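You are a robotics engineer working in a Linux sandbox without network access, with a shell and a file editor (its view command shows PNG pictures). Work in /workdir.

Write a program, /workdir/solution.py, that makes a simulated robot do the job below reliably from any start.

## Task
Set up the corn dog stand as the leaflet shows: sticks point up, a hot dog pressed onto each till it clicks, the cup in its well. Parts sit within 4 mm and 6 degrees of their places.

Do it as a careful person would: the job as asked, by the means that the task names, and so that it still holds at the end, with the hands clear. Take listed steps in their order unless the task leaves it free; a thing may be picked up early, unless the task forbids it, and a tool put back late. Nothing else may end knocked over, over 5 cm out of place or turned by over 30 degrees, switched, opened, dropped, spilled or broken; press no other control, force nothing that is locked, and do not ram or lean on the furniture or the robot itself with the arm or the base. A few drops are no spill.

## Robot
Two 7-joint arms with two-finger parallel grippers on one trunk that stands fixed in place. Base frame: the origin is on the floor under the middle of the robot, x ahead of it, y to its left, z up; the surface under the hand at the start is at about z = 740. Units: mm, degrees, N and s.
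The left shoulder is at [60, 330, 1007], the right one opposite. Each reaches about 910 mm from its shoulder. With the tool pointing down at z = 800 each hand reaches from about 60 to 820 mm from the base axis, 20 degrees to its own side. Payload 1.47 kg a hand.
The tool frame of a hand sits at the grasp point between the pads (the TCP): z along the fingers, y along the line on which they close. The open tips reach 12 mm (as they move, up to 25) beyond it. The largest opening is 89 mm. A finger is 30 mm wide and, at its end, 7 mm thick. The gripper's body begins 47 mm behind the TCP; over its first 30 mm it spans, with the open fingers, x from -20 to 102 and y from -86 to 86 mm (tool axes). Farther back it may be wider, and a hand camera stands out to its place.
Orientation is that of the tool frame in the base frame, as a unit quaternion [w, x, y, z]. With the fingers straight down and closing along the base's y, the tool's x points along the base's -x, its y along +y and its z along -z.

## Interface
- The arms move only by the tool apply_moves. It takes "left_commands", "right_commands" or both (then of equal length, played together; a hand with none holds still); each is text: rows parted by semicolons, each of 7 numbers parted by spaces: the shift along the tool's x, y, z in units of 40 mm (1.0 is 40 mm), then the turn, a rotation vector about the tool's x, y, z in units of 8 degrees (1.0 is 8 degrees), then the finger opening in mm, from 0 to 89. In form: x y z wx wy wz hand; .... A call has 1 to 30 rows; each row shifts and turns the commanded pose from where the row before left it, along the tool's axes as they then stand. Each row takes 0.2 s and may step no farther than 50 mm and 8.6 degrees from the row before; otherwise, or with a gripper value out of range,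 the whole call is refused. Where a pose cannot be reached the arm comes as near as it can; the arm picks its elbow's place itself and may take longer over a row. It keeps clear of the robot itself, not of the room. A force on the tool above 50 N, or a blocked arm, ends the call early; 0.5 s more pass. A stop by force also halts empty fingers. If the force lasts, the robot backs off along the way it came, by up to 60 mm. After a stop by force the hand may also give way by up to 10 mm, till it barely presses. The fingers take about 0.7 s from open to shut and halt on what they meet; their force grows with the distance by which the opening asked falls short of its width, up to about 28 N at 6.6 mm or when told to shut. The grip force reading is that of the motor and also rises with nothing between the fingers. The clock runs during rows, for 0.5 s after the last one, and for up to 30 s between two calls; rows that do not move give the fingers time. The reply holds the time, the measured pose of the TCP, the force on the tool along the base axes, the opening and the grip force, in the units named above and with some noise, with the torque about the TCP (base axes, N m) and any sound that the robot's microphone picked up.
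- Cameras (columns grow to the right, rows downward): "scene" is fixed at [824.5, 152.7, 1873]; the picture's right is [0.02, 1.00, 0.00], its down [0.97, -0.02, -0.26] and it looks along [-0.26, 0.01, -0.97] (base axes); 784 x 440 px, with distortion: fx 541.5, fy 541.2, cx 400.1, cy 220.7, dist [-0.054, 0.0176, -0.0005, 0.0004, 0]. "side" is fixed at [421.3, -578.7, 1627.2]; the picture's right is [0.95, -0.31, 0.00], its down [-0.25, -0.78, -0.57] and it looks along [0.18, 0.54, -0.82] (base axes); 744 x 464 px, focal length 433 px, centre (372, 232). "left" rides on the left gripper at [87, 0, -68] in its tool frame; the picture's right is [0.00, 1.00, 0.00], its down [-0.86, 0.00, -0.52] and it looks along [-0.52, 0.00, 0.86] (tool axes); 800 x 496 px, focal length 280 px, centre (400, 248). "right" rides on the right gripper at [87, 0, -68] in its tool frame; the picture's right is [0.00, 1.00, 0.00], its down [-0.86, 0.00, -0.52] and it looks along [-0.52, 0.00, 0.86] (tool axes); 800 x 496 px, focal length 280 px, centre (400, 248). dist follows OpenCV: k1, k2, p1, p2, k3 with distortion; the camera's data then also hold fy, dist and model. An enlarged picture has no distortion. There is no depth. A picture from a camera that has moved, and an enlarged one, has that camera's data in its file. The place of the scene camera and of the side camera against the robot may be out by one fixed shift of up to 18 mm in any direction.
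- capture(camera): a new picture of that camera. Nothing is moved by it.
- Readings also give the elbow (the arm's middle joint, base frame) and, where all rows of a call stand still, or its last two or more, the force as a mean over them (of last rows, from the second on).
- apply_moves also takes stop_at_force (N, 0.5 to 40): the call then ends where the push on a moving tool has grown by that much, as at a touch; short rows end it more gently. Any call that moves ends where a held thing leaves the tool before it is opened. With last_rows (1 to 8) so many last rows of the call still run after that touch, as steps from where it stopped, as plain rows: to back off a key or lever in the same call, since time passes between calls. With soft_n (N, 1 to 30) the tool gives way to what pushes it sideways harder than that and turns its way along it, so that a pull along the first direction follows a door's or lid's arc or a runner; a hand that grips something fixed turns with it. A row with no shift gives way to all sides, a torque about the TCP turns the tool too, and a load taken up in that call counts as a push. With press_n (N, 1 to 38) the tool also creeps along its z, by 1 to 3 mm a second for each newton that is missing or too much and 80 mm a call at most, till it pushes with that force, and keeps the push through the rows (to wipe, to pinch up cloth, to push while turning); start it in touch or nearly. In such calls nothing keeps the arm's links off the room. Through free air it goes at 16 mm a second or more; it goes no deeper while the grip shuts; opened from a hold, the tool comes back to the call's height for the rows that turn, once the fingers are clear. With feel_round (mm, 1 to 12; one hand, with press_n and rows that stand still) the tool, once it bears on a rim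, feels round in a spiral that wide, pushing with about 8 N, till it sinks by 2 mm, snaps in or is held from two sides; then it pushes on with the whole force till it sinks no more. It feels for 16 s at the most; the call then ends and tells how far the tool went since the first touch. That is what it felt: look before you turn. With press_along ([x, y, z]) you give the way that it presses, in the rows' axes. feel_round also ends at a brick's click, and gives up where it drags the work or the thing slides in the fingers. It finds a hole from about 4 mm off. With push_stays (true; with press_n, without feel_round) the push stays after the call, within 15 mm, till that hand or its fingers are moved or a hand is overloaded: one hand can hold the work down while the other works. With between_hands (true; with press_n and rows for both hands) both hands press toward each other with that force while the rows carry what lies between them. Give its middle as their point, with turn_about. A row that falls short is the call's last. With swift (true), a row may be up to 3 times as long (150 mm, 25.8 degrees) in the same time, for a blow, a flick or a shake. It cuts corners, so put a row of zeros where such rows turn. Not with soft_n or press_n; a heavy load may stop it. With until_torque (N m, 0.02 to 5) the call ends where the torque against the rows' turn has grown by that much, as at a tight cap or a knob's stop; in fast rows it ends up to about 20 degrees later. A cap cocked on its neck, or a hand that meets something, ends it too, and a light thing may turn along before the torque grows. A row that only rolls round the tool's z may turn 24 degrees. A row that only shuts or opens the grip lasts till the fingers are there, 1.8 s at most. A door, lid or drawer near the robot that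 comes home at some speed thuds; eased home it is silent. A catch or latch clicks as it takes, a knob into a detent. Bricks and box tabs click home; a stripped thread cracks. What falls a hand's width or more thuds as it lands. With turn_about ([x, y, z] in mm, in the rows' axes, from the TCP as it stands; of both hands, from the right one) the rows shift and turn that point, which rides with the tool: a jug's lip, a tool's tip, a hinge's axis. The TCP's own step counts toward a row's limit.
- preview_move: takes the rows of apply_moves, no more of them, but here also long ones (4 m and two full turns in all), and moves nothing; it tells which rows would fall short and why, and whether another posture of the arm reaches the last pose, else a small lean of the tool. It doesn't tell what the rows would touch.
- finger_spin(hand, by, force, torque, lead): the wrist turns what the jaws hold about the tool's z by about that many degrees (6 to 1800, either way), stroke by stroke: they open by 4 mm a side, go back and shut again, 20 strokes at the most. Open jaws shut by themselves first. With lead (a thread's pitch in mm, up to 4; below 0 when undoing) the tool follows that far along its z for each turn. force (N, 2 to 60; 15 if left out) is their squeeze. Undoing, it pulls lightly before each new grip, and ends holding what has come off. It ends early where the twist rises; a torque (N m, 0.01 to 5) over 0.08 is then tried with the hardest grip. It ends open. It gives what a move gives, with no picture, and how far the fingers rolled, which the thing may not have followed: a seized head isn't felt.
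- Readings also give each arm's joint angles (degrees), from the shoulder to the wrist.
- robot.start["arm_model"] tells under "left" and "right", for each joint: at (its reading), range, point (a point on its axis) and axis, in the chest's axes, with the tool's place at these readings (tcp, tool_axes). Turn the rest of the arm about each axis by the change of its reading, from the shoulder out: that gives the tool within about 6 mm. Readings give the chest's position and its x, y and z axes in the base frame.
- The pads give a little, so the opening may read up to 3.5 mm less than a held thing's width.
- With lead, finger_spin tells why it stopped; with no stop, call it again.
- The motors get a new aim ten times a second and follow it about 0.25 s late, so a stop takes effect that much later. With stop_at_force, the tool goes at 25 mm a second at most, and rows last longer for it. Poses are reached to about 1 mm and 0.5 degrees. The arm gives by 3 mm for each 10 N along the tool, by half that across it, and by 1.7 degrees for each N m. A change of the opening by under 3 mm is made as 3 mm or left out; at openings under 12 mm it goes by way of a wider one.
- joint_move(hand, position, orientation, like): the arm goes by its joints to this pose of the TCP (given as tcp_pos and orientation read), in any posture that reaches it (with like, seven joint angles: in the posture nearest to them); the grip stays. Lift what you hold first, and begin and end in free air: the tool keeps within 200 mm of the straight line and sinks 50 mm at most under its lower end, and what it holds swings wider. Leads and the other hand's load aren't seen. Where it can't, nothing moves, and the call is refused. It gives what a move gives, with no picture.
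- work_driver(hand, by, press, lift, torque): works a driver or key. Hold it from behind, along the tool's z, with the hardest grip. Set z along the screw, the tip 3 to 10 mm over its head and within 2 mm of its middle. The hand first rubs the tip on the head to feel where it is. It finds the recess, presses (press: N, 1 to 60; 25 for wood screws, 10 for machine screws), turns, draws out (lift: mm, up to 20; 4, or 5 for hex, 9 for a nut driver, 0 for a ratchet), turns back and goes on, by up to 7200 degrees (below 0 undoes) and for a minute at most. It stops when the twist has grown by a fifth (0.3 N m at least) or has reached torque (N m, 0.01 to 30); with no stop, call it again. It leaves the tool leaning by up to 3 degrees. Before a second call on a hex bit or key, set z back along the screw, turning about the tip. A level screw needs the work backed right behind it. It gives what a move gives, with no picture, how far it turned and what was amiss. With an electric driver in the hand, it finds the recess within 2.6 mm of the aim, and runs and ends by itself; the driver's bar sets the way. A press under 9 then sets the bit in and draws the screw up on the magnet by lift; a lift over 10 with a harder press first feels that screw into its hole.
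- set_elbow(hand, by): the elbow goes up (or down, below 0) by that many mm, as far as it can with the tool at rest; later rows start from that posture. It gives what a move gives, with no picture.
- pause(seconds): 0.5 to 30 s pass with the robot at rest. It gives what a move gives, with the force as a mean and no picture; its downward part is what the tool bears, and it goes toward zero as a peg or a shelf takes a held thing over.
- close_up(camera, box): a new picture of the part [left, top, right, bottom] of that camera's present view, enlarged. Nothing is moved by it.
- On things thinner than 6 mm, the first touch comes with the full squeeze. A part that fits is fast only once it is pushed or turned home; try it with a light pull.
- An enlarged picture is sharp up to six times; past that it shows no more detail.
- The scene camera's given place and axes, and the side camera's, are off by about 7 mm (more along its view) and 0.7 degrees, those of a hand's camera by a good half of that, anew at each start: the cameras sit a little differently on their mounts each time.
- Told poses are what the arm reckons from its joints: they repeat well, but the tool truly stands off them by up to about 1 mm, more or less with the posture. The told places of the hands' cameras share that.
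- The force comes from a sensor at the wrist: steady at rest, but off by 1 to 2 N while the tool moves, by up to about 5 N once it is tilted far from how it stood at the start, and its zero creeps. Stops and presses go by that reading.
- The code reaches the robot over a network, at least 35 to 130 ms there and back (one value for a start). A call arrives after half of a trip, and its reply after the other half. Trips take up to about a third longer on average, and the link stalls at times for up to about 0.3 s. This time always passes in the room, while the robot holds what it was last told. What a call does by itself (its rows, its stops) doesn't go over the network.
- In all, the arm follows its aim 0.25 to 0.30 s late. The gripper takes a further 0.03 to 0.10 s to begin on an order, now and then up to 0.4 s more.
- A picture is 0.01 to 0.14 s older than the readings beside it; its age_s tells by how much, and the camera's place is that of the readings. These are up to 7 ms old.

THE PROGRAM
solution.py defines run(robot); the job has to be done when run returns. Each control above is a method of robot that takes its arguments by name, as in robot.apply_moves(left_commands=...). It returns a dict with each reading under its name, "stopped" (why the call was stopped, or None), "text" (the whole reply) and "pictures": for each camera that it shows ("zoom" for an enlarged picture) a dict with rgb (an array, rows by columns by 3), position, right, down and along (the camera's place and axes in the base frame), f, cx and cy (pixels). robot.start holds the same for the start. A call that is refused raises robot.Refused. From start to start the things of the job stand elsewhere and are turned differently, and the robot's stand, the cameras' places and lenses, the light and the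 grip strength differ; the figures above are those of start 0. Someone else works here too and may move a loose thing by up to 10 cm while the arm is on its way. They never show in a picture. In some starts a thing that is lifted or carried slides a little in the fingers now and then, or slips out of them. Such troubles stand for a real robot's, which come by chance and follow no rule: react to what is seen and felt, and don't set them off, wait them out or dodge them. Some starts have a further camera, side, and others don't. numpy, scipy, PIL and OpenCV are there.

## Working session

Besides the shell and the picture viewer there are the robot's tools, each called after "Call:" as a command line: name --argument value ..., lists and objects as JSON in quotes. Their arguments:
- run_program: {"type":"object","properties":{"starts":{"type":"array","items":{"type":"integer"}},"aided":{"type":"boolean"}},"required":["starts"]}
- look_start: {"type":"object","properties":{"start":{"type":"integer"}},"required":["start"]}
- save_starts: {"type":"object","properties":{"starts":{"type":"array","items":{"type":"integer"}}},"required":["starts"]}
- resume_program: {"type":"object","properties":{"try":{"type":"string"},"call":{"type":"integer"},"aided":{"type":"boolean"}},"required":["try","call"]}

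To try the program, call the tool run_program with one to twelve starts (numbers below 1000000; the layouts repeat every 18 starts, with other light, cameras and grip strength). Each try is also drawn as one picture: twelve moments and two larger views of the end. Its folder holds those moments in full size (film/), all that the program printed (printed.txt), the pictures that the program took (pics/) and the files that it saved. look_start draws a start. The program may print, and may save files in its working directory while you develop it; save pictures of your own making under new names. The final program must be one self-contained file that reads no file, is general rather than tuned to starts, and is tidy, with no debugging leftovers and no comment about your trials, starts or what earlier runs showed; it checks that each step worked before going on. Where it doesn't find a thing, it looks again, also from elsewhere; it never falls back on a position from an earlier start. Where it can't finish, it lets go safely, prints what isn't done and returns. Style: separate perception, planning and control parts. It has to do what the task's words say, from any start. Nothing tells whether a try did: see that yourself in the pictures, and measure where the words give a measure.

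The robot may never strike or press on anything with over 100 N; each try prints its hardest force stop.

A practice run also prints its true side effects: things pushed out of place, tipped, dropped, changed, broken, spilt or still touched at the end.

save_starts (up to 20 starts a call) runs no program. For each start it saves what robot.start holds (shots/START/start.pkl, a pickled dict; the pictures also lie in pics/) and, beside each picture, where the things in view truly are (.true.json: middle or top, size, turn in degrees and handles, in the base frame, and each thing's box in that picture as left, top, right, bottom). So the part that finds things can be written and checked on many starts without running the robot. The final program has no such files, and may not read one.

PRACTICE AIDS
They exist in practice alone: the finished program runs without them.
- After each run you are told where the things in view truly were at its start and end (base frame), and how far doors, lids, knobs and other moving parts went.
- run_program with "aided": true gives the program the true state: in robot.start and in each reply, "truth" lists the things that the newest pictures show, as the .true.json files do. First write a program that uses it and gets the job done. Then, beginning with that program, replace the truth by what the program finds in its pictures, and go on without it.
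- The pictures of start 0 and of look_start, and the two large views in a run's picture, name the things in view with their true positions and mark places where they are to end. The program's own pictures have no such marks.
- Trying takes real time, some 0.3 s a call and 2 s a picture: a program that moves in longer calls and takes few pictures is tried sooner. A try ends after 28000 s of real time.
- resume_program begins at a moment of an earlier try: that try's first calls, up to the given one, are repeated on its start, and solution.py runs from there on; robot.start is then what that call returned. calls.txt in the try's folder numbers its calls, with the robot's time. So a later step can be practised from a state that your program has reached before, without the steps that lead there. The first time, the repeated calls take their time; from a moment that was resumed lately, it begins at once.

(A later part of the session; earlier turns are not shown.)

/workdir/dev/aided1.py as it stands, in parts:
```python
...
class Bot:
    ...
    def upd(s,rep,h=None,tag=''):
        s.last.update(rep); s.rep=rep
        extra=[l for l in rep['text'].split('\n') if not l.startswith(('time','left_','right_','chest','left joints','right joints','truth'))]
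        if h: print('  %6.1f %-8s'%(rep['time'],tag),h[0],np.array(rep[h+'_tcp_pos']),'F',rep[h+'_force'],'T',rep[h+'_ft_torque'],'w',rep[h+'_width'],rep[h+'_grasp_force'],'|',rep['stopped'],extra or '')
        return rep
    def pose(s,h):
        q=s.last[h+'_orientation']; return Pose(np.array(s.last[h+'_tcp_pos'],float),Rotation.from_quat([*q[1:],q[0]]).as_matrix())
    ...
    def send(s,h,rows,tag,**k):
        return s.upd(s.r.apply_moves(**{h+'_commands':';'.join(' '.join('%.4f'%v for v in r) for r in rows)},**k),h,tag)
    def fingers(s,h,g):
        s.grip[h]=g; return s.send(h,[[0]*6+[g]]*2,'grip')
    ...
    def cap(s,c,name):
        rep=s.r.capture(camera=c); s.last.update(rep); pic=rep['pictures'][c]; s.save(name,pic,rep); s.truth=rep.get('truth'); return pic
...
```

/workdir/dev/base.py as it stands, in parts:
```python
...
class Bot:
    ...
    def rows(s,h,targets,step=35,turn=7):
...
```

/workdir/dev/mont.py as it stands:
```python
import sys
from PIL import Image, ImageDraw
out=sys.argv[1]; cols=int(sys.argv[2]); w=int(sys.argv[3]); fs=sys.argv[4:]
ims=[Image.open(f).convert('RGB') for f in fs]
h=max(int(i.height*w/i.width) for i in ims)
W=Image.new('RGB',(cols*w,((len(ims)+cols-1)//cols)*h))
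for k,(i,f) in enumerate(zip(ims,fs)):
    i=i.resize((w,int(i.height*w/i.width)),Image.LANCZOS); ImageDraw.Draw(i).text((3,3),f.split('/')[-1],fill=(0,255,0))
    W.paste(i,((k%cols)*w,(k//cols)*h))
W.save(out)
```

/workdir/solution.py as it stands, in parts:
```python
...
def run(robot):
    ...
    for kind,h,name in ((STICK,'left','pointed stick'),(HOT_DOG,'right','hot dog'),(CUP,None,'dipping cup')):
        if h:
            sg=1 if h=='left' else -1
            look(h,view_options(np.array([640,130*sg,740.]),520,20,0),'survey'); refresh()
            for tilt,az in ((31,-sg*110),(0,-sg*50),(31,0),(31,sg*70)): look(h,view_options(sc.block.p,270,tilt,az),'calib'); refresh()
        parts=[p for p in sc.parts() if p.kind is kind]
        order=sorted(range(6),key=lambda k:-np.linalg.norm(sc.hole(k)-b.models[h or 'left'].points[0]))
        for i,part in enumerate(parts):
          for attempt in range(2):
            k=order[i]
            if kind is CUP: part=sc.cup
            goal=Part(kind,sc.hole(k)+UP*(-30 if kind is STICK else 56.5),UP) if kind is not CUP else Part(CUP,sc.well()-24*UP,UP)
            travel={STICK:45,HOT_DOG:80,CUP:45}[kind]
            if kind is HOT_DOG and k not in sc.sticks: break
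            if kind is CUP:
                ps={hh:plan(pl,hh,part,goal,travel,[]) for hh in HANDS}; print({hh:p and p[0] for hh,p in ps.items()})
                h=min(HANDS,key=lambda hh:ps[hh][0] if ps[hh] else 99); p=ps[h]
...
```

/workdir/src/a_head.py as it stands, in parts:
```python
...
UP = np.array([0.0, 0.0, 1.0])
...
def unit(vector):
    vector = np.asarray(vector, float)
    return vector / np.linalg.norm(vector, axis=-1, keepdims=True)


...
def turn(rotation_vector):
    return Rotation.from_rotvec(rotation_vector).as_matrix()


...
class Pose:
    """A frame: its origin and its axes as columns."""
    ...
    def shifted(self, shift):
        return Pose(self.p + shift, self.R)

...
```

View /workdir/runs/008_start1/film.png

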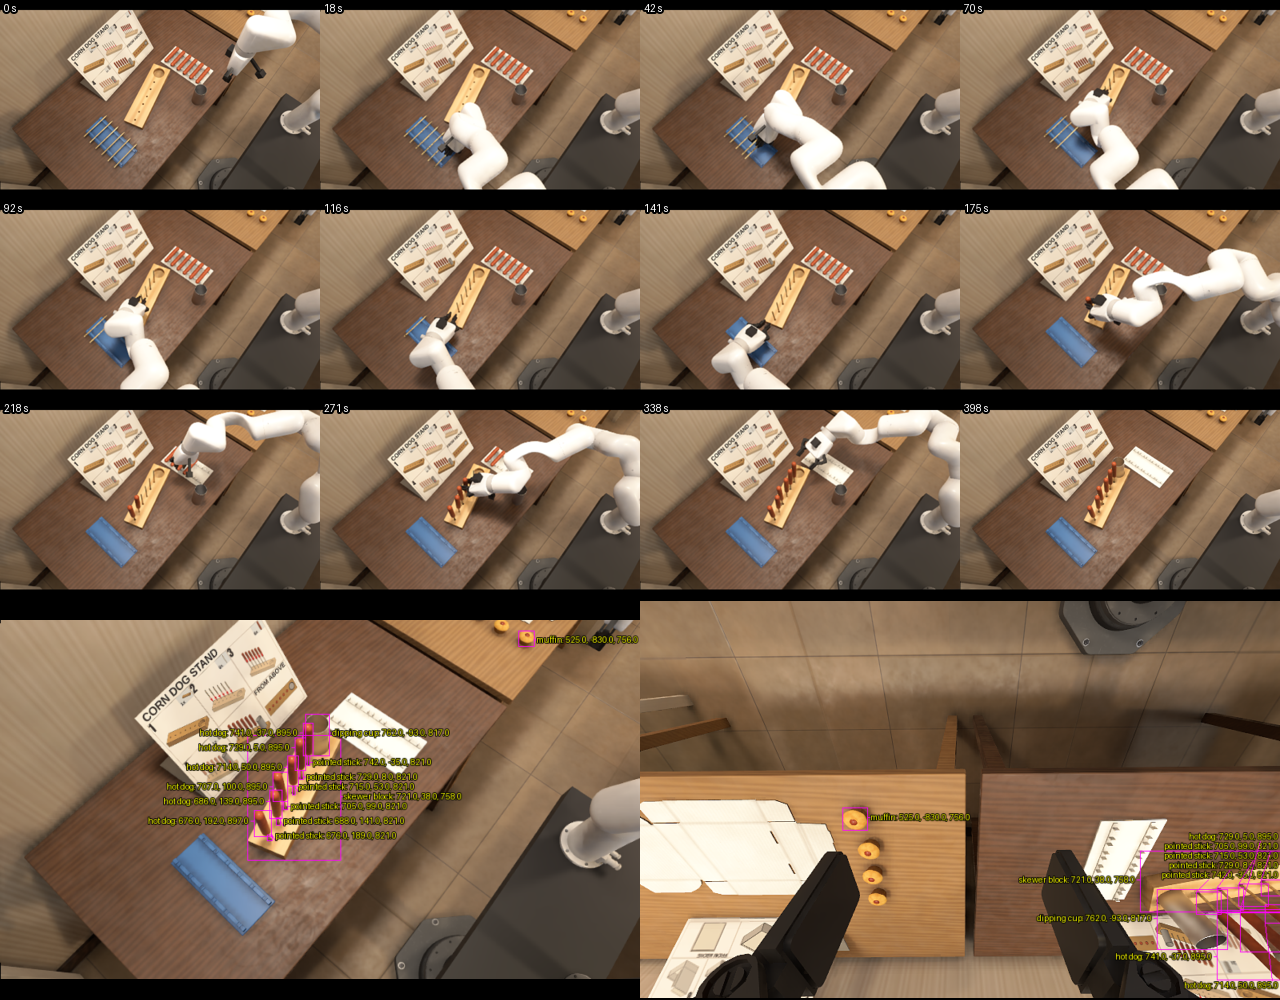

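```bash
cd /workdir/runs; grep -n -B32 -A6 "NEW away skewer block" 008_start4/printed.txt | cut -c1-150; echo ======; grep -n -B22 -A14 "tilt 18" 008_start3/printed.txt | cut -c1-150; echo =====; grep -n -A22 "== hot dog 0" 008_start1/printed.txt | cut -c1-150
```

```text
142-     truth hot dog [726.0, 112.0, 895.0] 62.0 2 [832.0, 958.0] expected [727.  107.6 895. ]
143-== hot dog 1 hole 4 40 [47.5  0.  61.7] [-0.8  0.  -0.6]
144-   213.7 joint    r [ 530.9 -205.8  837. ] F [-0.1, -0.3, -0.2] T [0.06, -0.01, 0.0] w 30.4 0.1 | None 
145-   216.9 move     r [ 530.9 -205.4  776.9] F [0.2, -0.1, 0.0] T [0.01, 0.02, 0.04] w 30.4 0.1 | None 
146-   218.2 grip     r [ 531.  -205.5  777. ] F [0.1, -0.1, 0.0] T [-0.02, 0.01, 0.02] w 20.4 28.0 | None 
147-   220.1 move     r [ 531.3 -205.2  836.4] F [-0.1, 0.0, -0.7] T [0.01, -0.01, 0.01] w 20.4 28.2 | None 
148-   223.1 joint    r [ 631.3 -143.1  939.5] F [0.1, -0.3, -0.4] T [0.01, 0.02, 0.03] w 20.4 27.9 | None 
149-   226.1 joint    r [675.8  90.7 988.3] F [0.0, 0.0, -0.7] T [0.03, 0.0, 0.01] w 20.4 27.8 | None 
150-     NEW above hot dog [681.0, 106.0, 974.0] 72.0 0 46
151-     truth hot dog [681.0, 106.0, 974.0] 72.0 0 [911.0, 1036.0] expected [680.9 106.6 974.8]
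152-   230.0 move     r [675.8  90.3 916.7] F [-0.3, 0.1, -0.3] T [-0.04, -0.02, -0.02] w 20.4 28.7 | None 
153-   232.5 move     r [676.7  90.7 910. ] F [-1.6, -0.8, 10.5] T [0.08, 0.14, 0.03] w 20.4 28.1 | None 
154-   234.4 move     r [677.9  93.  908.4] F [-1.8, -0.2, 20.9] T [0.35, 0.15, 0.04] w 20.4 27.7 | None ['heard: snap']
155-   236.7 grip     r [677.4  92.8 908.9] F [0.1, 0.0, 0.0] T [0.0, 0.01, 0.02] w 29.5 0.0 | None 
156-   238.2 move     r [657.9  38.4 906.4] F [-0.1, 0.0, -0.1] T [0.01, -0.01, 0.01] w 29.5 0.1 | None 
157-     NEW away hot dog [680.0, 110.0, 895.0] 72.0 2 46
158-     truth hot dog [680.0, 110.0, 895.0] 72.0 2 [832.0, 958.0] expected [681. 106. 895.]
159-== hot dog 2 hole 3 40 [55.2 -0.  68.1] [-0.8  0.  -0.6]
160-   245.3 joint    r [ 575.3 -211.8  837.3] F [0.0, -0.1, 0.0] T [0.0, 0.01, 0.02] w 29.5 0.1 | None 
161-   248.6 move     r [ 574.7 -211.6  776. ] F [0.4, 0.2, 0.0] T [-0.03, 0.05, 0.05] w 29.5 0.0 | None 
162-   250.9 grip     r [ 574.5 -211.5  776.8] F [0.1, 0.0, 0.4] T [-0.05, 0.02, 0.02] w 20.4 27.3 | None 
163-   252.8 move     r [ 574.9 -211.3  837.2] F [-0.4, -0.2, -0.4] T [0.02, -0.05, -0.04] w 20.4 27.9 | None 
164-   254.8 joint    r [607.4 -86.3 893. ] F [0.1, 0.2, -0.6] T [-0.02, 0.02, 0.0] w 20.4 27.4 | None 
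165-   256.9 joint    r [ 619.6   98.4 1059. ] F [-0.4, 0.1, -0.4] T [-0.01, -0.03, -0.02] w 20.4 28.3 | None 
166-   258.0 joint    r [618.9  98.5 998.3] F [-0.1, -0.3, -0.8] T [0.04, -0.02, 0.04] w 20.4 28.0 | None 
167-     NEW above hot dog [634.0, 105.0, 975.0] 22.0 0 47
168-     truth hot dog [634.0, 105.0, 975.0] 22.0 0 [912.0, 1037.0] expected [634.4 104.7 974.8]
169-   261.8 move     r [620.5  97.5 926.1] F [-0.4, -0.1, -0.5] T [0.0, -0.03, 0.0] w 20.4 28.0 | None 
170-   264.2 move     r [619.9  99.  919.4] F [-1.5, -1.4, 11.0] T [-0.1, -0.13, -0.01] w 20.4 27.3 | None 
171-   266.2 move     r [621.2 100.8 917.8] F [-0.7, -1.5, 23.7] T [-0.1, -0.29, -0.01] w 20.4 28.0 | None ['heard: snap']
172-   268.4 grip     r [620.7 100.5 918.4] F [0.2, -0.1, 0.0] T [0.01, 0.02, 0.03] w 30.4 0.1 | None 
173-   269.9 move     r [571.   76.5 919.2] F [1.8, 0.5, 3.2] T [0.02, 0.09, 0.0] w 30.4 0.0 | None 
174:     NEW away skewer block [637.0, 99.0, 758.0] 3.0 0 16
175-     NEW away pointed stick [711.0, 104.0, 821.0] -69.0 2 16
176-     NEW away pointed stick [664.0, 102.0, 821.0] -67.0 2 17
177-     NEW away pointed stick [620.0, 98.0, 821.0] -66.0 1 16
178-     NEW away pointed stick [571.0, 95.0, 821.0] -83.0 2 20
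179-     NEW away pointed stick [528.0, 94.0, 821.0] -82.0 0 15
180-     NEW away pointed stick [481.0, 91.0, 821.0] -95.0 0 18
======
26-    43.7 joint    l [496.9   3.  896.3] F [0.5, -1.9, 0.7] T [0.29, 0.14, 0.1] w 5.6 26.7 | None 
27-    45.3 joint    l [427.9 -96.4 888.7] F [0.9, -2.2, 1.3] T [0.35, 0.12, -0.07] w 5.6 27.2 | None 
28-     NEW above pointed stick [430.0, -112.0, 867.0] -81.0 0 403
29-     truth pointed stick [430.0, -112.0, 867.0] -81.0 0 [792.0, 942.0] expected [ 430.3 -111.6  865.8]
30-    47.2 move     l [428.3 -96.6 870.8] F [0.8, -2.4, 1.8] T [0.43, 0.11, -0.05] w 5.6 26.7 | stopped in row 5 (left hand): the force on the tool c
31-    48.3 grip     l [428.3 -96.7 870.8] F [0.7, -2.0, 1.6] T [0.38, 0.1, -0.03] w 20.0 0.0 | None 
32-    49.7 move     l [419.9 -43.8 862.2] F [0.6, -2.1, 1.5] T [0.37, 0.08, -0.03] w 20.0 0.0 | None 
33-     NEW away pointed stick [431.0, -113.0, 821.0] -85.0 2 46
34-     truth pointed stick [431.0, -113.0, 821.0] -85.0 2 [746.0, 896.0] expected [ 430.4 -111.3  821. ]
35-== pointed stick 1 hole 4 40 [65.1 -0.  74.7] [-0.8 -0.  -0.6]
36-    52.3 joint    l [478.6 133.6 882.2] F [0.7, -1.2, 0.8] T [0.18, 0.16, 0.09] w 20.0 0.1 | None 
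37-    53.8 joint    l [454.6 274.3 836.8] F [0.3, 0.5, -0.8] T [0.02, 0.0, 0.02] w 20.0 0.0 | None 
38-    56.8 move     l [453.9 273.6 775.5] F [0.7, 1.1, -0.5] T [-0.08, 0.06, 0.03] w 20.0 0.1 | None 
39-    58.2 grip     l [453.8 273.7 775.5] F [0.8, 0.9, -0.2] T [-0.06, 0.08, 0.04] w 5.6 27.1 | None 
40-    59.8 move     l [454.9 273.5 837.4] F [0.4, 0.6, -0.2] T [-0.06, 0.05, 0.03] w 5.6 26.6 | None 
41-    61.5 joint    l [482.2 126.  899.7] F [1.3, -1.2, 1.1] T [0.16, 0.26, 0.1] w 5.6 27.3 | None 
42-REFUSED it found no way there; nothing moved [ 40.1   7.3   2.  125.6 131.8 -26.2  -8. ] [ 57.6   8.3 -15.9 128.6 118.5   0.3  24.8]
43-    62.6 joint    l [500.2  79.8 894.8] F [1.4, -1.5, 1.8] T [0.2, 0.32, 0.06] w 5.6 27.2 | None 
44-    63.6 joint    l [500.4  30.4 892.9] F [1.6, -2.4, 2.0] T [0.37, 0.29, 0.08] w 5.6 26.7 | None 
45-    65.0 joint    l [449.1 -56.5 889.2] F [0.5, -1.9, 2.0] T [0.41, 0.13, 0.01] w 5.6 26.7 | None 
46-     NEW above pointed stick [457.0, -79.0, 867.0] -72.0 18 43
47-     truth pointed stick [457.0, -79.0, 867.0] -72.0 18 [795.0, 939.0] expected [454.1 -70.9 866.3]
48:SLIP tool frame [-6.1  0.1  6.1] tilt 18 base [ 2.9 -8.1  0.7]
49-    66.0 move     l [446.  -50.4 887.8] F [0.7, -2.2, 1.5] T [0.38, 0.11, 0.02] w 5.6 27.2 | None 
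50-    67.7 move     l [446.8 -49.  870.3] F [1.0, -2.0, 2.3] T [0.4, 0.12, 0.01] w 5.6 26.6 | stopped in row 5 (left hand): the force on the tool cha
51-    68.9 grip     l [446.7 -49.2 870.3] F [0.6, -2.2, 1.4] T [0.36, 0.11, 0.02] w 20.0 0.1 | None 
52-    70.2 move     l [428.6  -0.3 860.4] F [0.9, -1.9, 1.7] T [0.37, 0.15, -0.02] w 20.0 0.0 | None 
53-     NEW away pointed stick [441.0, -32.0, 779.0] 166.0 90 92
54-     truth pointed stick [431.0, -113.0, 821.0] -85.0 2 [746.0, 896.0] expected [454.1 -71.9 821. ]
55-== pointed stick 2 hole 3 40 [65.1 -0.  74.7] [-0.8 -0.  -0.6]
56-    72.7 joint    l [491.7 146.3 896.4] F [1.0, -1.4, 0.7] T [0.17, 0.2, 0.12] w 20.0 0.1 | None 
57-    74.2 joint    l [494.4 256.8 836.6] F [0.6, 0.6, -0.6] T [-0.01, 0.03, 0.04] w 20.0 0.1 | None 
58-    77.2 move     l [494.2 256.6 776.7] F [0.7, 0.8, -0.4] T [-0.07, 0.07, 0.04] w 20.0 0.0 | None 
59-    78.3 grip     l [494.2 256.6 776.6] F [0.4, 0.6, -0.3] T [-0.05, 0.04, 0.03] w 5.6 27.1 | None 
60-    79.8 move     l [494.3 256.8 835.9] F [0.3, 1.3, -0.6] T [-0.11, 0.02, -0.01] w 5.6 26.8 | None 
61-    81.0 joint    l [518.9 202.5 867.2] F [0.6, -0.1, 0.5] T [-0.02, 0.13, 0.04] w 5.6 27.0 | None 
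62-    82.1 joint    l [522.7 136.2 911.5] F [1.2, -1.7, 1.2] T [0.21, 0.25, 0.13] w 5.6 26.7 | None 
=====
122:== hot dog 0 hole 0 40 [55.2  0.  68.1] [-0.8  0.  -0.6]
123-   156.9 grip     r [ 341.2 -620.6 1072.3] F [-0.6, -0.1, -0.1] T [0.02, -0.09, -0.01] w 29.6 0.0 | None 
124-   162.4 joint    r [ 573.7 -270.1  837.1] F [-1.1, 1.7, -0.8] T [-0.13, -0.08, -0.12] w 29.6 0.2 | None 
125-   165.6 move     r [ 573.7 -268.2  776.9] F [-1.2, 2.0, -0.4] T [-0.2, -0.08, -0.12] w 29.6 0.1 | None 
126-   166.9 grip     r [ 573.7 -268.4  777. ] F [-0.9, 1.9, -0.3] T [-0.18, -0.07, -0.11] w 20.4 27.6 | None 
127-   168.7 move     r [ 573.5 -269.7  836.7] F [-0.7, 2.2, -1.4] T [-0.18, -0.03, -0.08] w 20.4 27.6 | None 
128-   170.7 joint    r [ 661.5 -102.1  899.3] F [-0.9, 0.7, -0.6] T [-0.08, -0.14, -0.04] w 20.4 27.8 | None 
129-   172.6 joint    r [ 598.8  176.1 1159.4] F [0.1, 0.8, -1.6] T [-0.01, -0.18, -0.07] w 20.4 28.4 | None 
130-   173.7 joint    r [ 659.2  184.2 1000.2] F [0.3, 1.3, -0.3] T [-0.03, 0.01, -0.13] w 20.4 27.9 | None 
131-     NEW above hot dog [675.0, 185.0, 973.0] 6.0 0 479
132-     truth hot dog [675.0, 185.0, 973.0] 6.0 0 [910.0, 1035.0] expected [675.9 186.3 976.8]
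133-SLIP tool frame [ 3.5 -1.2  1.6] tilt 0 base [-0.9 -1.3 -3.8]
134-   174.9 move     r [ 659.6  185.2 1000.2] F [-0.1, 0.6, -1.3] T [0.03, -0.14, -0.06] w 20.4 27.7 | None 
135-   178.3 move     r [660.5 185.5 930.4] F [-0.4, 1.0, -0.8] T [-0.02, -0.13, -0.1] w 20.4 27.9 | None 
136-   180.8 move     r [659.9 186.4 920.3] F [-0.6, -0.5, 5.8] T [-0.07, -0.17, -0.04] w 20.4 28.0 | None 
137-   182.6 move     r [661.4 187.6 919.9] F [-1.4, -1.6, 15.3] T [-0.28, -0.28, -0.09] w 20.4 28.2 | None 
138-   184.7 grip     r [660.6 187.8 920.6] F [0.0, 1.1, -0.5] T [-0.02, -0.1, -0.11] w 30.3 0.0 | None 
139-   186.2 move     r [607.8 177.2 921.9] F [-0.1, 1.0, -0.6] T [-0.01, -0.1, -0.11] w 30.3 0.0 | None 
140-     NEW away hot dog [676.0, 189.0, 897.0] 7.0 1 76
141-     truth hot dog [676.0, 189.0, 897.0] 7.0 1 [834.0, 959.0] expected [675.7 186.2 895. ]
142-== hot dog 1 hole 1 40 [55.2  0.  68.1] [-0.8  0.  -0.6]
143-   189.1 joint    r [ 656.2 -124.   956.4] F [-1.1, -0.1, -0.1] T [0.03, -0.16, 0.0] w 30.3 0.1 | None 
144-   190.9 joint    r [ 616.5 -268.3  836.7] F [-1.1, 1.7, -0.3] T [-0.16, -0.07, -0.12] w 30.3 0.1 | None 
```

```bash
cd /workdir/runs; ls 008_start4/*away.png | sed -n 9p;  python ../dev/mont.py /tmp/m1.png 2 800 $(ls 008_start4/*above.png | sed -n 9p) $(ls 008_start4/*away.png | sed -n 9p) $(ls 008_start3/*above.png | sed -n 1,2p) $(ls 008_start3/*gripped.png | sed -n 2p) $(ls 008_start3/*slipz.png | sed -n 1p); sed -n 128,160p 008_start2/calls.txt | cut -c1-170; grep -n -A18 "== hot dog 0" 008_start2/printed.txt | cut -c1-150
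```

```text
008_start4/047_away.png
128 199.4 s joint_move
129 199.5 s capture
130 201.4 s apply_moves
131 203.3 s joint_move
132 203.4 s capture
133 206.5 s apply_moves
134 207.8 s apply_moves
135 207.9 s capture
136 209.6 s apply_moves
137 212.4 s joint_move
138 215.2 s joint_move
139 215.3 s capture
140 215.4 s close_up
141 219.0 s apply_moves
142 221.4 s apply_moves
143 223.3 s apply_moves
144 225.7 s apply_moves
145 227.1 s apply_moves
146 227.2 s capture
147 232.5 s joint_move
148 232.7 s capture
149 235.7 s apply_moves
150 237.0 s apply_moves
151 237.1 s capture
152 238.6 s apply_moves
153 240.0 s joint_move
154 241.4 s joint_move
155 241.6 s capture
156 241.7 s close_up
157 245.2 s apply_moves
158 247.7 s apply_moves
159 249.5 s apply_moves
160 251.8 s apply_moves
136:== hot dog 0 hole 5 40 [55.2  0.  68.1] [-0.8 -0.  -0.6]
137-   201.4 grip     r [522.6 -63.  955.3] F [0.3, -0.8, 0.1] T [0.13, 0.03, 0.01] w 29.5 0.1 | None 
138-   203.3 joint    r [ 367.2 -373.6  837.4] F [0.6, -1.1, 0.2] T [0.12, 0.08, 0.06] w 29.5 0.2 | None 
139-   206.5 move     r [ 367.2 -373.6  776.7] F [0.3, -1.1, 0.3] T [0.1, 0.04, 0.05] w 29.5 0.0 | None 
140-   207.8 grip     r [ 367.2 -373.7  776.7] F [0.2, -1.2, 0.2] T [0.13, 0.03, 0.03] w 20.4 24.5 | None 
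141-   209.6 move     r [ 367.4 -372.9  836.8] F [0.5, -0.5, -0.2] T [0.05, 0.07, 0.06] w 20.4 24.8 | None 
142-   212.4 joint    r [ 533.1 -316.8  947.4] F [0.2, -0.8, -0.6] T [0.11, 0.01, 0.02] w 20.4 24.6 | None 
143-   215.2 joint    r [ 609.6 -101.1  998.1] F [0.4, -1.1, -0.5] T [0.12, 0.03, 0.02] w 20.4 24.9 | None 
144-     NEW above hot dog [606.0, -85.0, 975.0] 101.0 1 346
145-     truth hot dog [606.0, -85.0, 975.0] 101.0 1 [912.0, 1038.0] expected [606.5 -84.8 974.5]
146-   219.0 move     r [ 608.3 -101.3  926.7] F [0.7, -0.9, -0.3] T [0.08, 0.06, 0.05] w 20.4 24.9 | None 
147-   221.4 move     r [ 610.7 -101.8  918.9] F [-0.7, -2.0, 14.3] T [0.25, 0.31, 0.07] w 20.4 24.6 | None 
148-   223.3 move     r [ 612.7 -102.1  917.3] F [-1.9, -2.0, 30.4] T [0.42, 0.56, 0.11] w 21.1 25.1 | None ['heard: snap']
149-   225.7 grip     r [ 612.5 -102.9  917.7] F [0.7, -1.0, 0.0] T [0.1, 0.07, 0.05] w 29.5 0.0 | None 
150-   227.1 move     r [ 615.6 -149.2  917.7] F [1.1, -0.4, 0.0] T [0.06, 0.1, 0.1] w 29.5 0.0 | None 
151-     NEW away hot dog [606.0, -89.0, 895.0] 101.0 2 80
152-     truth hot dog [606.0, -89.0, 895.0] 101.0 2 [832.0, 958.0] expected [606.  -84.7 895. ]
153-== hot dog 1 hole 4 40 [55.2 -0.  68.1] [-0.8 -0.  -0.6]
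154-   232.5 joint    r [ 410.8 -374.2  836.8] F [0.1, -1.0, 0.5] T [0.08, 0.01, 0.01] w 29.5 0.0 | None 
```

View /tmp/m1.png

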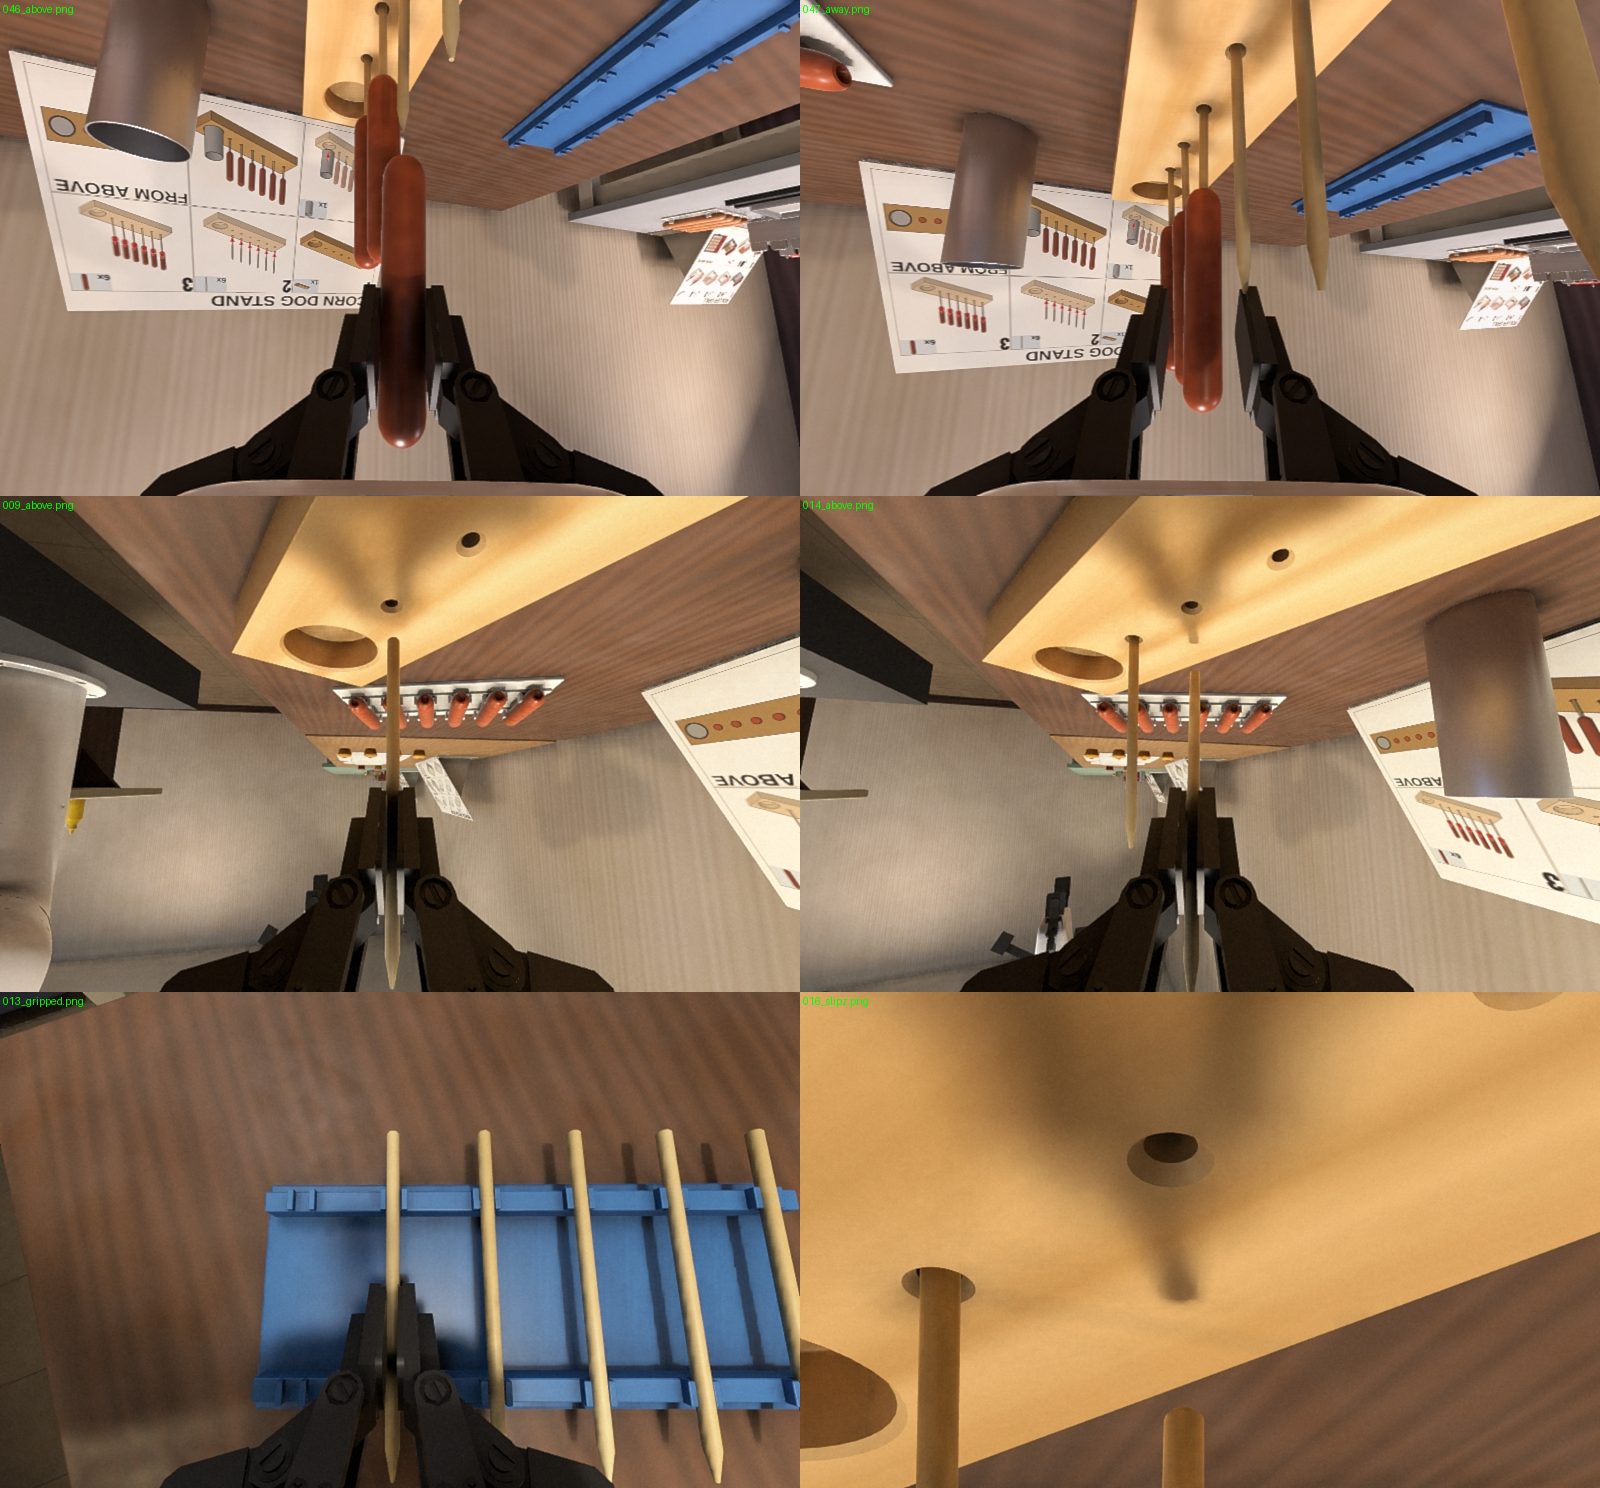

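```bash
cd /workdir; cat > dev/p7.py <<'E'
def run(robot):
    b=Bot(robot); h='right'; b.grip[h]=0
    cmd=b.pose(h)
    def to(goal,step=8,extra=0,**k):
        nonlocal cmd
        a=cmd; R=a.R; rv=Rotation.from_matrix(R.T@goal.R).as_rotvec()
        n=min(30-extra,max(1,int(np.ceil(np.linalg.norm(goal.p-a.p)/step)))); rows=[]
        for i in range(n):
            rows.append([*(R.T@(goal.p-a.p)/n/40),*(np.degrees(rv)/n/8),b.grip[h]]); R=R@turn(rv/n)
        rep=b.send(h,rows+[[0]*6+[b.grip[h]]]*extra,'move',**k)
        if rep['stopped']:
            d=unit(goal.p-a.p); cmd=Pose(a.p+d*((b.pose(h).p-a.p)@d),goal.R)
        else: cmd=goal
        print('       cmd',cmd.p,'rot err',np.degrees(Rotation.from_matrix(b.pose(h).R@cmd.R.T).as_rotvec()))
        return rep
    hole=np.array([606,-84.7,895.])
    def show():
        b.cap(h,'x'); b.show('hot dog',hole); b.show('pointed stick',hole-74*UP)
    top=cmd
    to(top.shifted(-84*UP),stop_at_force=4); show()
    to(cmd.shifted(-24*UP),step=2,stop_at_force=20); show()
    z=b.pose(h).p[2]
    to(Pose(np.array([*top.p[:2],z]),top.R),extra=2); show()
    b.fingers(h,30); show()
    out=unit(0.35*UP-unit(top.R[:,2]*[1,1,0]))
    to(cmd.shifted(55*out)); show()
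    for i in range(4):
        robot.pause(seconds=15); show()
E
cat src/a_head.py src/c_plan.py src/d_plan2.py dev/aided1.py dev/p7.py > solution.py
```

```text
(no output)
```

Call:
resume_program --try "008_start2" --call 140 --aided true

```text
start 2: the program ran to its end; ended at 295 s after 18 calls; force stops 0; side effects: none; picture: runs/009_start2/film.png
truly, at the start (base frame, mm): skewer block middle [531.0, -86.0, 758.0], turned 1.0 degrees; pointed stick middle [415.0, 245.0, 761.0], turned 180.0 degrees; pointed stick middle [458.0, 245.0, 761.0], turned 180.0 degrees; pointed stick middle [501.0, 245.0, 761.0], turned 180.0 degrees; pointed stick middle [544.0, 245.0, 761.0], turned 180.0 degrees; pointed stick middle [587.0, 245.0, 761.0], turned 180.0 degrees; pointed stick middle [630.0, 244.0, 761.0], turned 180.0 degrees; dipping cup middle [705.0, -294.0, 805.0], turned -167.0 degrees; hot dog middle [368.0, -350.0, 760.0], turned -179.0 degrees; hot dog middle [411.0, -351.0, 760.0], turned -179.0 degrees; hot dog middle [454.0, -352.0, 760.0], turned -179.0 degrees; hot dog middle [497.0, -353.0, 760.0], turned -179.0 degrees; hot dog middle [540.0, -354.0, 760.0], turned -179.0 degrees; hot dog middle [583.0, -355.0, 760.0], turned -179.0 degrees; ribbed board middle [476.0, -353.0, 750.0], turned -91.0 degrees; stick rest middle [523.0, 245.0, 751.0], turned -90.0 degrees
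truly, at the end (base frame, mm): skewer block middle [531.0, -86.0, 758.0], turned 1.0 degrees; pointed stick middle [607.0, -84.0, 821.0], turned -69.0 degrees; pointed stick middle [560.0, -85.0, 821.0], turned -69.0 degrees; pointed stick middle [514.0, -86.0, 821.0], turned -70.0 degrees; pointed stick middle [468.0, -87.0, 821.0], turned -69.0 degrees; pointed stick middle [421.0, -88.0, 821.0], turned -19.0 degrees; pointed stick middle [376.0, -89.0, 821.0], turned -19.0 degrees; dipping cup middle [705.0, -294.0, 805.0], turned -167.0 degrees; hot dog middle [609.0, -84.0, 895.0], turned 102.0 degrees; hot dog middle [411.0, -351.0, 760.0], turned -179.0 degrees; hot dog middle [454.0, -352.0, 760.0], turned -179.0 degrees; hot dog middle [497.0, -353.0, 760.0], turned -179.0 degrees; hot dog middle [540.0, -354.0, 760.0], turned -179.0 degrees; hot dog middle [583.0, -355.0, 760.0], turned -179.0 degrees; leaflet middle [844.0, 23.0, 873.0], turned -85.0 degrees; ribbed board middle [476.0, -353.0, 750.0], turned -91.0 degrees
 896.0] expected [606.  -84.7 821. ]
   226.8 move     r [ 610.5 -101.2  917.9] F [0.7, -0.7, 2.9] T [0.23, 0.02, 0.03] w 20.9 25.0 | stopped in row 9 (right hand): the force on the tool changed by as much as was asked; the commanded pose now lies on the row's line, as far along as the tool got ['heard: snap', "stopped in row 9 (right hand): the force on the tool changed by as much as was asked; the commanded pose now lies on the row's line, as far along as the tool got"]
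       cmd [ 608.8 -100.6  917.9] rot err [ 0.5  0.  -0.1]
     truth hot dog [607.0, -85.0, 895.0] 102.0 0 [833.0, 958.0] expected [606.  -84.7 895. ]
     truth pointed stick [606.0, -85.0, 821.0] -68.0 1 [746.0, 896.0] expected [606.  -84.7 821. ]
   228.2 move     r [ 609.6 -100.9  918.1] F [1.2, -0.6, 2.5] T [0.21, -0.02, 0.04] w 20.9 24.5 | None 
       cmd [ 608.8 -100.6  917.9] rot err [ 0.3 -0.1 -0.2]
     truth hot dog [606.0, -85.0, 895.0] 102.0 0 [833.0, 958.0] expected [606.  -84.7 895. ]
     truth pointed stick [606.0, -85.0, 821.0] -68.0 0 [746.0, 896.0] expected [606.  -84.7 821. ]
   229.6 grip     r [ 609.5 -100.8  917.6] F [0.5, -0.7, -0.5] T [0.13, 0.06, 0.04] w 30.4 0.1 | None 
     truth hot dog [609.0, -81.0, 895.0] 102.0 2 [832.0, 958.0] expected [606.  -84.7 895. ]
     truth pointed stick [607.0, -83.0, 821.0] -68.0 2 [746.0, 896.0] expected [606.  -84.7 821. ]
   231.8 move     r [ 618.8 -151.5  934.8] F [0.3, -0.5, -0.5] T [0.13, 0.05, 0.03] w 30.4 0.1 | None 
       cmd [ 618.8 -151.5  936.1] rot err [-0.2  0.2 -0.2]
     truth hot dog [609.0, -84.0, 895.0] 102.0 2 [833.0, 958.0] expected [606.  -84.7 895. ]
     truth pointed stick [607.0, -84.0, 821.0] -69.0 2 [746.0, 896.0] expected [606.  -84.7 821. ]
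     truth hot dog [609.0, -84.0, 895.0] 102.0 2 [833.0, 958.0] expected [606.  -84.7 895. ]
     truth pointed stick [607.0, -84.0, 821.0] -69.0 2 [746.0, 896.0] expected [606.  -84.7 821. ]
     truth hot dog [609.0, -84.0, 895.0] 102.0 2 [833.0, 958.0] expected [606.  -84.7 895. ]
     truth pointed stick [607.0, -84.0, 821.0] -69.0 2 [746.0, 896.0] expected [606.  -84.7 821. ]
     truth hot dog [609.0, -84.0, 895.0] 102.0 2 [833.0, 958.0] expected [606.  -84.7 895. ]
     truth pointed stick [607.0, -84.0, 821.0] -69.0 2 [746.0, 896.0] expected [606.  -84.7 821. ]
     truth hot dog [609.0, -84.0, 895.0] 102.0 2 [833.0, 958.0] expected [606.  -84.7 895. ]
     truth pointed stick [607.0, -84.0, 821.0] -69.0 2 [746.0, 896.0] expected [606.  -84.7 821. ]
```

```bash
cd /workdir; cut -c1-170 $(ls -d runs/*|tail -1)/printed.txt
```

```text
   224.2 move     r [ 609.2 -101.   919.6] F [0.5, -1.2, 0.8] T [0.2, 0.08, 0.04] w 20.4 25.5 | stopped in row 11 (right hand): the force on the tool changed by as much a
       cmd [ 608.8 -100.6  919.6] rot err [ 0.  -0.  -0.3]
     truth hot dog [606.0, -85.0, 897.0] 102.0 0 [834.0, 959.0] expected [606.  -84.7 895. ]
     truth pointed stick [606.0, -85.0, 821.0] -69.0 0 [746.0, 896.0] expected [606.  -84.7 821. ]
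   226.8 move     r [ 610.5 -101.2  917.9] F [0.7, -0.7, 2.9] T [0.23, 0.02, 0.03] w 20.9 25.0 | stopped in row 9 (right hand): the force on the tool changed by as much a
       cmd [ 608.8 -100.6  917.9] rot err [ 0.5  0.  -0.1]
     truth hot dog [607.0, -85.0, 895.0] 102.0 0 [833.0, 958.0] expected [606.  -84.7 895. ]
     truth pointed stick [606.0, -85.0, 821.0] -68.0 1 [746.0, 896.0] expected [606.  -84.7 821. ]
   228.2 move     r [ 609.6 -100.9  918.1] F [1.2, -0.6, 2.5] T [0.21, -0.02, 0.04] w 20.9 24.5 | None 
       cmd [ 608.8 -100.6  917.9] rot err [ 0.3 -0.1 -0.2]
     truth hot dog [606.0, -85.0, 895.0] 102.0 0 [833.0, 958.0] expected [606.  -84.7 895. ]
     truth pointed stick [606.0, -85.0, 821.0] -68.0 0 [746.0, 896.0] expected [606.  -84.7 821. ]
   229.6 grip     r [ 609.5 -100.8  917.6] F [0.5, -0.7, -0.5] T [0.13, 0.06, 0.04] w 30.4 0.1 | None 
     truth hot dog [609.0, -81.0, 895.0] 102.0 2 [832.0, 958.0] expected [606.  -84.7 895. ]
     truth pointed stick [607.0, -83.0, 821.0] -68.0 2 [746.0, 896.0] expected [606.  -84.7 821. ]
   231.8 move     r [ 618.8 -151.5  934.8] F [0.3, -0.5, -0.5] T [0.13, 0.05, 0.03] w 30.4 0.1 | None 
       cmd [ 618.8 -151.5  936.1] rot err [-0.2  0.2 -0.2]
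     truth hot dog [609.0, -84.0, 895.0] 102.0 2 [833.0, 958.0] expected [606.  -84.7 895. ]
     truth pointed stick [607.0, -84.0, 821.0] -69.0 2 [746.0, 896.0] expected [606.  -84.7 821. ]
     truth hot dog [609.0, -84.0, 895.0] 102.0 2 [833.0, 958.0] expected [606.  -84.7 895. ]
     truth pointed stick [607.0, -84.0, 821.0] -69.0 2 [746.0, 896.0] expected [606.  -84.7 821. ]
     truth hot dog [609.0, -84.0, 895.0] 102.0 2 [833.0, 958.0] expected [606.  -84.7 895. ]
     truth pointed stick [607.0, -84.0, 821.0] -69.0 2 [746.0, 896.0] expected [606.  -84.7 821. ]
     truth hot dog [609.0, -84.0, 895.0] 102.0 2 [833.0, 958.0] expected [606.  -84.7 895. ]
     truth pointed stick [607.0, -84.0, 821.0] -69.0 2 [746.0, 896.0] expected [606.  -84.7 821. ]
     truth hot dog [609.0, -84.0, 895.0] 102.0 2 [833.0, 958.0] expected [606.  -84.7 895. ]
     truth pointed stick [607.0, -84.0, 821.0] -69.0 2 [746.0, 896.0] expected [606.  -84.7 821. ]
```

```bash
cd /workdir; python - <<'E'
s=open('dev/p7.py').read()
a=s.index("    z=b.pose(h).p[2]"); e=s.index("    out=unit(")
s=s[:a]+"""    z=b.pose(h).p[2]
    for dz in (1,2,3,4):
        rep=to(Pose(np.array([*top.p[:2],z+dz]),top.R),extra=2)
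        if rep[h+'_force'][2]<-0.3: break
    show()
    for g in (15,18,21,24,30): b.fingers(h,g); show()
"""+s[e:]
s=s.replace("range(4)","range(2)").replace("; b.show('pointed stick',hole-74*UP)","")
open('dev/p7.py','w').write(s)
E
sed -i "s/'|',rep\['stopped'\],extra or ''/'|',(rep['stopped'] or '')[:60],[l for l in extra if not l.startswith('stopped in')] or ''/" dev/aided1.py
cat src/a_head.py src/c_plan.py src/d_plan2.py dev/aided1.py dev/p7.py > solution.py
```

```text
(no output)
```

Call:
resume_program --try "008_start2" --call 140 --aided true

```text
start 2: the program ran to its end; ended at 271 s after 23 calls; force stops 0; side effects: none; picture: runs/010_start2/film.png
truly, at the start (base frame, mm): skewer block middle [531.0, -86.0, 758.0], turned 1.0 degrees; pointed stick middle [415.0, 245.0, 761.0], turned 180.0 degrees; pointed stick middle [458.0, 245.0, 761.0], turned 180.0 degrees; pointed stick middle [501.0, 245.0, 761.0], turned 180.0 degrees; pointed stick middle [544.0, 245.0, 761.0], turned 180.0 degrees; pointed stick middle [587.0, 245.0, 761.0], turned 180.0 degrees; pointed stick middle [630.0, 244.0, 761.0], turned 180.0 degrees; dipping cup middle [705.0, -294.0, 805.0], turned -167.0 degrees; hot dog middle [368.0, -350.0, 760.0], turned -179.0 degrees; hot dog middle [411.0, -351.0, 760.0], turned -179.0 degrees; hot dog middle [454.0, -352.0, 760.0], turned -179.0 degrees; hot dog middle [497.0, -353.0, 760.0], turned -179.0 degrees; hot dog middle [540.0, -354.0, 760.0], turned -179.0 degrees; hot dog middle [583.0, -355.0, 760.0], turned -179.0 degrees; ribbed board middle [476.0, -353.0, 750.0], turned -91.0 degrees; stick rest middle [523.0, 245.0, 751.0], turned -90.0 degrees
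truly, at the end (base frame, mm): skewer block middle [531.0, -86.0, 758.0], turned 1.0 degrees; pointed stick middle [606.0, -85.0, 821.0], turned -63.0 degrees; pointed stick middle [560.0, -85.0, 821.0], turned -69.0 degrees; pointed stick middle [514.0, -86.0, 821.0], turned -70.0 degrees; pointed stick middle [468.0, -87.0, 821.0], turned -69.0 degrees; pointed stick middle [421.0, -88.0, 821.0], turned -19.0 degrees; pointed stick middle [376.0, -89.0, 821.0], turned -19.0 degrees; dipping cup middle [705.0, -294.0, 805.0], turned -167.0 degrees; hot dog middle [607.0, -86.0, 895.0], turned 102.0 degrees; hot dog middle [411.0, -351.0, 760.0], turned -179.0 degrees; hot dog middle [454.0, -352.0, 760.0], turned -179.0 degrees; hot dog middle [497.0, -353.0, 760.0], turned -179.0 degrees; hot dog middle [540.0, -354.0, 760.0], turned -179.0 degrees; hot dog middle [583.0, -355.0, 760.0], turned -179.0 degrees; leaflet middle [844.0, 23.0, 873.0], turned -85.0 degrees; ribbed board middle [476.0, -353.0, 750.0], turned -91.0 degrees
   224.2 move     r [ 609.1 -100.7  919.6] F [0.4, -1.0, 1.1] T [0.16, 0.06, 0.04] w 20.4 25.5 | stopped in row 11 (right hand): the force on the tool change 
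       cmd [ 608.8 -100.6  919.6] rot err [ 0.  -0.  -0.3]
     truth hot dog [606.0, -84.0, 896.0] 102.0 0 [834.0, 959.0] expected [606.  -84.7 895. ]
   226.8 move     r [ 610.6 -100.8  918. ] F [0.6, -0.6, 1.7] T [0.14, 0.06, 0.05] w 20.9 25.0 | stopped in row 9 (right hand): the force on the tool changed ['heard: snap']
       cmd [ 608.8 -100.6  918. ] rot err [ 0.6 -0.1 -0.1]
     truth hot dog [607.0, -85.0, 895.0] 102.0 1 [833.0, 958.0] expected [606.  -84.7 895. ]
   228.2 move     r [ 609.4 -100.9  918.3] F [1.3, 0.0, 0.4] T [0.26, -0.05, 0.02] w 20.4 24.5 |  
       cmd [ 608.8 -100.6  919. ] rot err [ 0.3  0.  -0.2]
   229.5 move     r [ 609.5 -100.6  919. ] F [0.9, -0.2, -1.1] T [0.21, -0.02, 0.02] w 20.4 24.8 |  
       cmd [ 608.8 -100.6  920. ] rot err [ 0.2  0.1 -0.2]
     truth hot dog [606.0, -84.0, 896.0] 102.0 0 [834.0, 959.0] expected [606.  -84.7 895. ]
   230.7 grip     r [ 609.4 -100.9  919.1] F [0.6, -0.2, -0.6] T [0.21, -0.06, -0.02] w 20.9 13.5 |  
     truth hot dog [606.0, -85.0, 896.0] 102.0 0 [834.0, 959.0] expected [606.  -84.7 895. ]
   232.4 grip     r [ 609.4 -100.8  918.9] F [0.4, -0.7, -0.6] T [0.11, 0.02, 0.01] w 21.1 6.7 |  
     truth hot dog [606.0, -85.0, 896.0] 102.0 0 [833.0, 959.0] expected [606.  -84.7 895. ]
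   234.1 grip     r [ 609.5 -100.8  919. ] F [0.3, -0.8, -0.1] T [0.11, 0.03, 0.0] w 21.6 1.5 |  
     truth hot dog [606.0, -85.0, 895.0] 102.0 0 [833.0, 958.0] expected [606.  -84.7 895. ]
   235.3 grip     r [ 609.4 -100.8  918.9] F [0.3, -0.9, -0.3] T [0.13, 0.04, 0.0] w 24.4 0.0 |  
     truth hot dog [607.0, -86.0, 895.0] 102.0 1 [833.0, 958.0] expected [606.  -84.7 895. ]
   236.7 grip     r [ 609.4 -100.8  919. ] F [0.1, -0.8, -0.1] T [0.1, 0.01, -0.01] w 29.5 0.0 |  
     truth hot dog [607.0, -86.0, 895.0] 102.0 1 [833.0, 958.0] expected [606.  -84.7 895. ]
   238.9 move     r [ 618.8 -151.6  936.9] F [0.4, -1.0, -0.4] T [0.15, 0.05, 0.02] w 29.5 0.1 |  
       cmd [ 618.8 -151.5  938.2] rot err [-0.   0.1 -0.3]
     truth hot dog [607.0, -86.0, 895.0] 102.0 1 [833.0, 958.0] expected [606.  -84.7 895. ]
     truth hot dog [607.0, -86.0, 895.0] 102.0 1 [833.0, 958.0] expected [606.  -84.7 895. ]
     truth hot dog [607.0, -86.0, 895.0] 102.0 1 [833.0, 958.0] expected [606.  -84.7 895. ]
```

```bash
cd /workdir; cut -c1-170 $(ls -d runs/*|tail -1)/printed.txt | head -22
```

```text
   224.2 move     r [ 609.1 -100.7  919.6] F [0.4, -1.0, 1.1] T [0.16, 0.06, 0.04] w 20.4 25.5 | stopped in row 11 (right hand): the force on the tool change 
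       cmd [ 608.8 -100.6  919.6] rot err [ 0.  -0.  -0.3]
     truth hot dog [606.0, -84.0, 896.0] 102.0 0 [834.0, 959.0] expected [606.  -84.7 895. ]
   226.8 move     r [ 610.6 -100.8  918. ] F [0.6, -0.6, 1.7] T [0.14, 0.06, 0.05] w 20.9 25.0 | stopped in row 9 (right hand): the force on the tool changed ['heard: sna
       cmd [ 608.8 -100.6  918. ] rot err [ 0.6 -0.1 -0.1]
     truth hot dog [607.0, -85.0, 895.0] 102.0 1 [833.0, 958.0] expected [606.  -84.7 895. ]
   228.2 move     r [ 609.4 -100.9  918.3] F [1.3, 0.0, 0.4] T [0.26, -0.05, 0.02] w 20.4 24.5 |  
       cmd [ 608.8 -100.6  919. ] rot err [ 0.3  0.  -0.2]
   229.5 move     r [ 609.5 -100.6  919. ] F [0.9, -0.2, -1.1] T [0.21, -0.02, 0.02] w 20.4 24.8 |  
       cmd [ 608.8 -100.6  920. ] rot err [ 0.2  0.1 -0.2]
     truth hot dog [606.0, -84.0, 896.0] 102.0 0 [834.0, 959.0] expected [606.  -84.7 895. ]
   230.7 grip     r [ 609.4 -100.9  919.1] F [0.6, -0.2, -0.6] T [0.21, -0.06, -0.02] w 20.9 13.5 |  
     truth hot dog [606.0, -85.0, 896.0] 102.0 0 [834.0, 959.0] expected [606.  -84.7 895. ]
   232.4 grip     r [ 609.4 -100.8  918.9] F [0.4, -0.7, -0.6] T [0.11, 0.02, 0.01] w 21.1 6.7 |  
     truth hot dog [606.0, -85.0, 896.0] 102.0 0 [833.0, 959.0] expected [606.  -84.7 895. ]
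   234.1 grip     r [ 609.5 -100.8  919. ] F [0.3, -0.8, -0.1] T [0.11, 0.03, 0.0] w 21.6 1.5 |  
     truth hot dog [606.0, -85.0, 895.0] 102.0 0 [833.0, 958.0] expected [606.  -84.7 895. ]
   235.3 grip     r [ 609.4 -100.8  918.9] F [0.3, -0.9, -0.3] T [0.13, 0.04, 0.0] w 24.4 0.0 |  
     truth hot dog [607.0, -86.0, 895.0] 102.0 1 [833.0, 958.0] expected [606.  -84.7 895. ]
   236.7 grip     r [ 609.4 -100.8  919. ] F [0.1, -0.8, -0.1] T [0.1, 0.01, -0.01] w 29.5 0.0 |  
     truth hot dog [607.0, -86.0, 895.0] 102.0 1 [833.0, 958.0] expected [606.  -84.7 895. ]
   238.9 move     r [ 618.8 -151.6  936.9] F [0.4, -1.0, -0.4] T [0.15, 0.05, 0.02] w 29.5 0.1 |  
```

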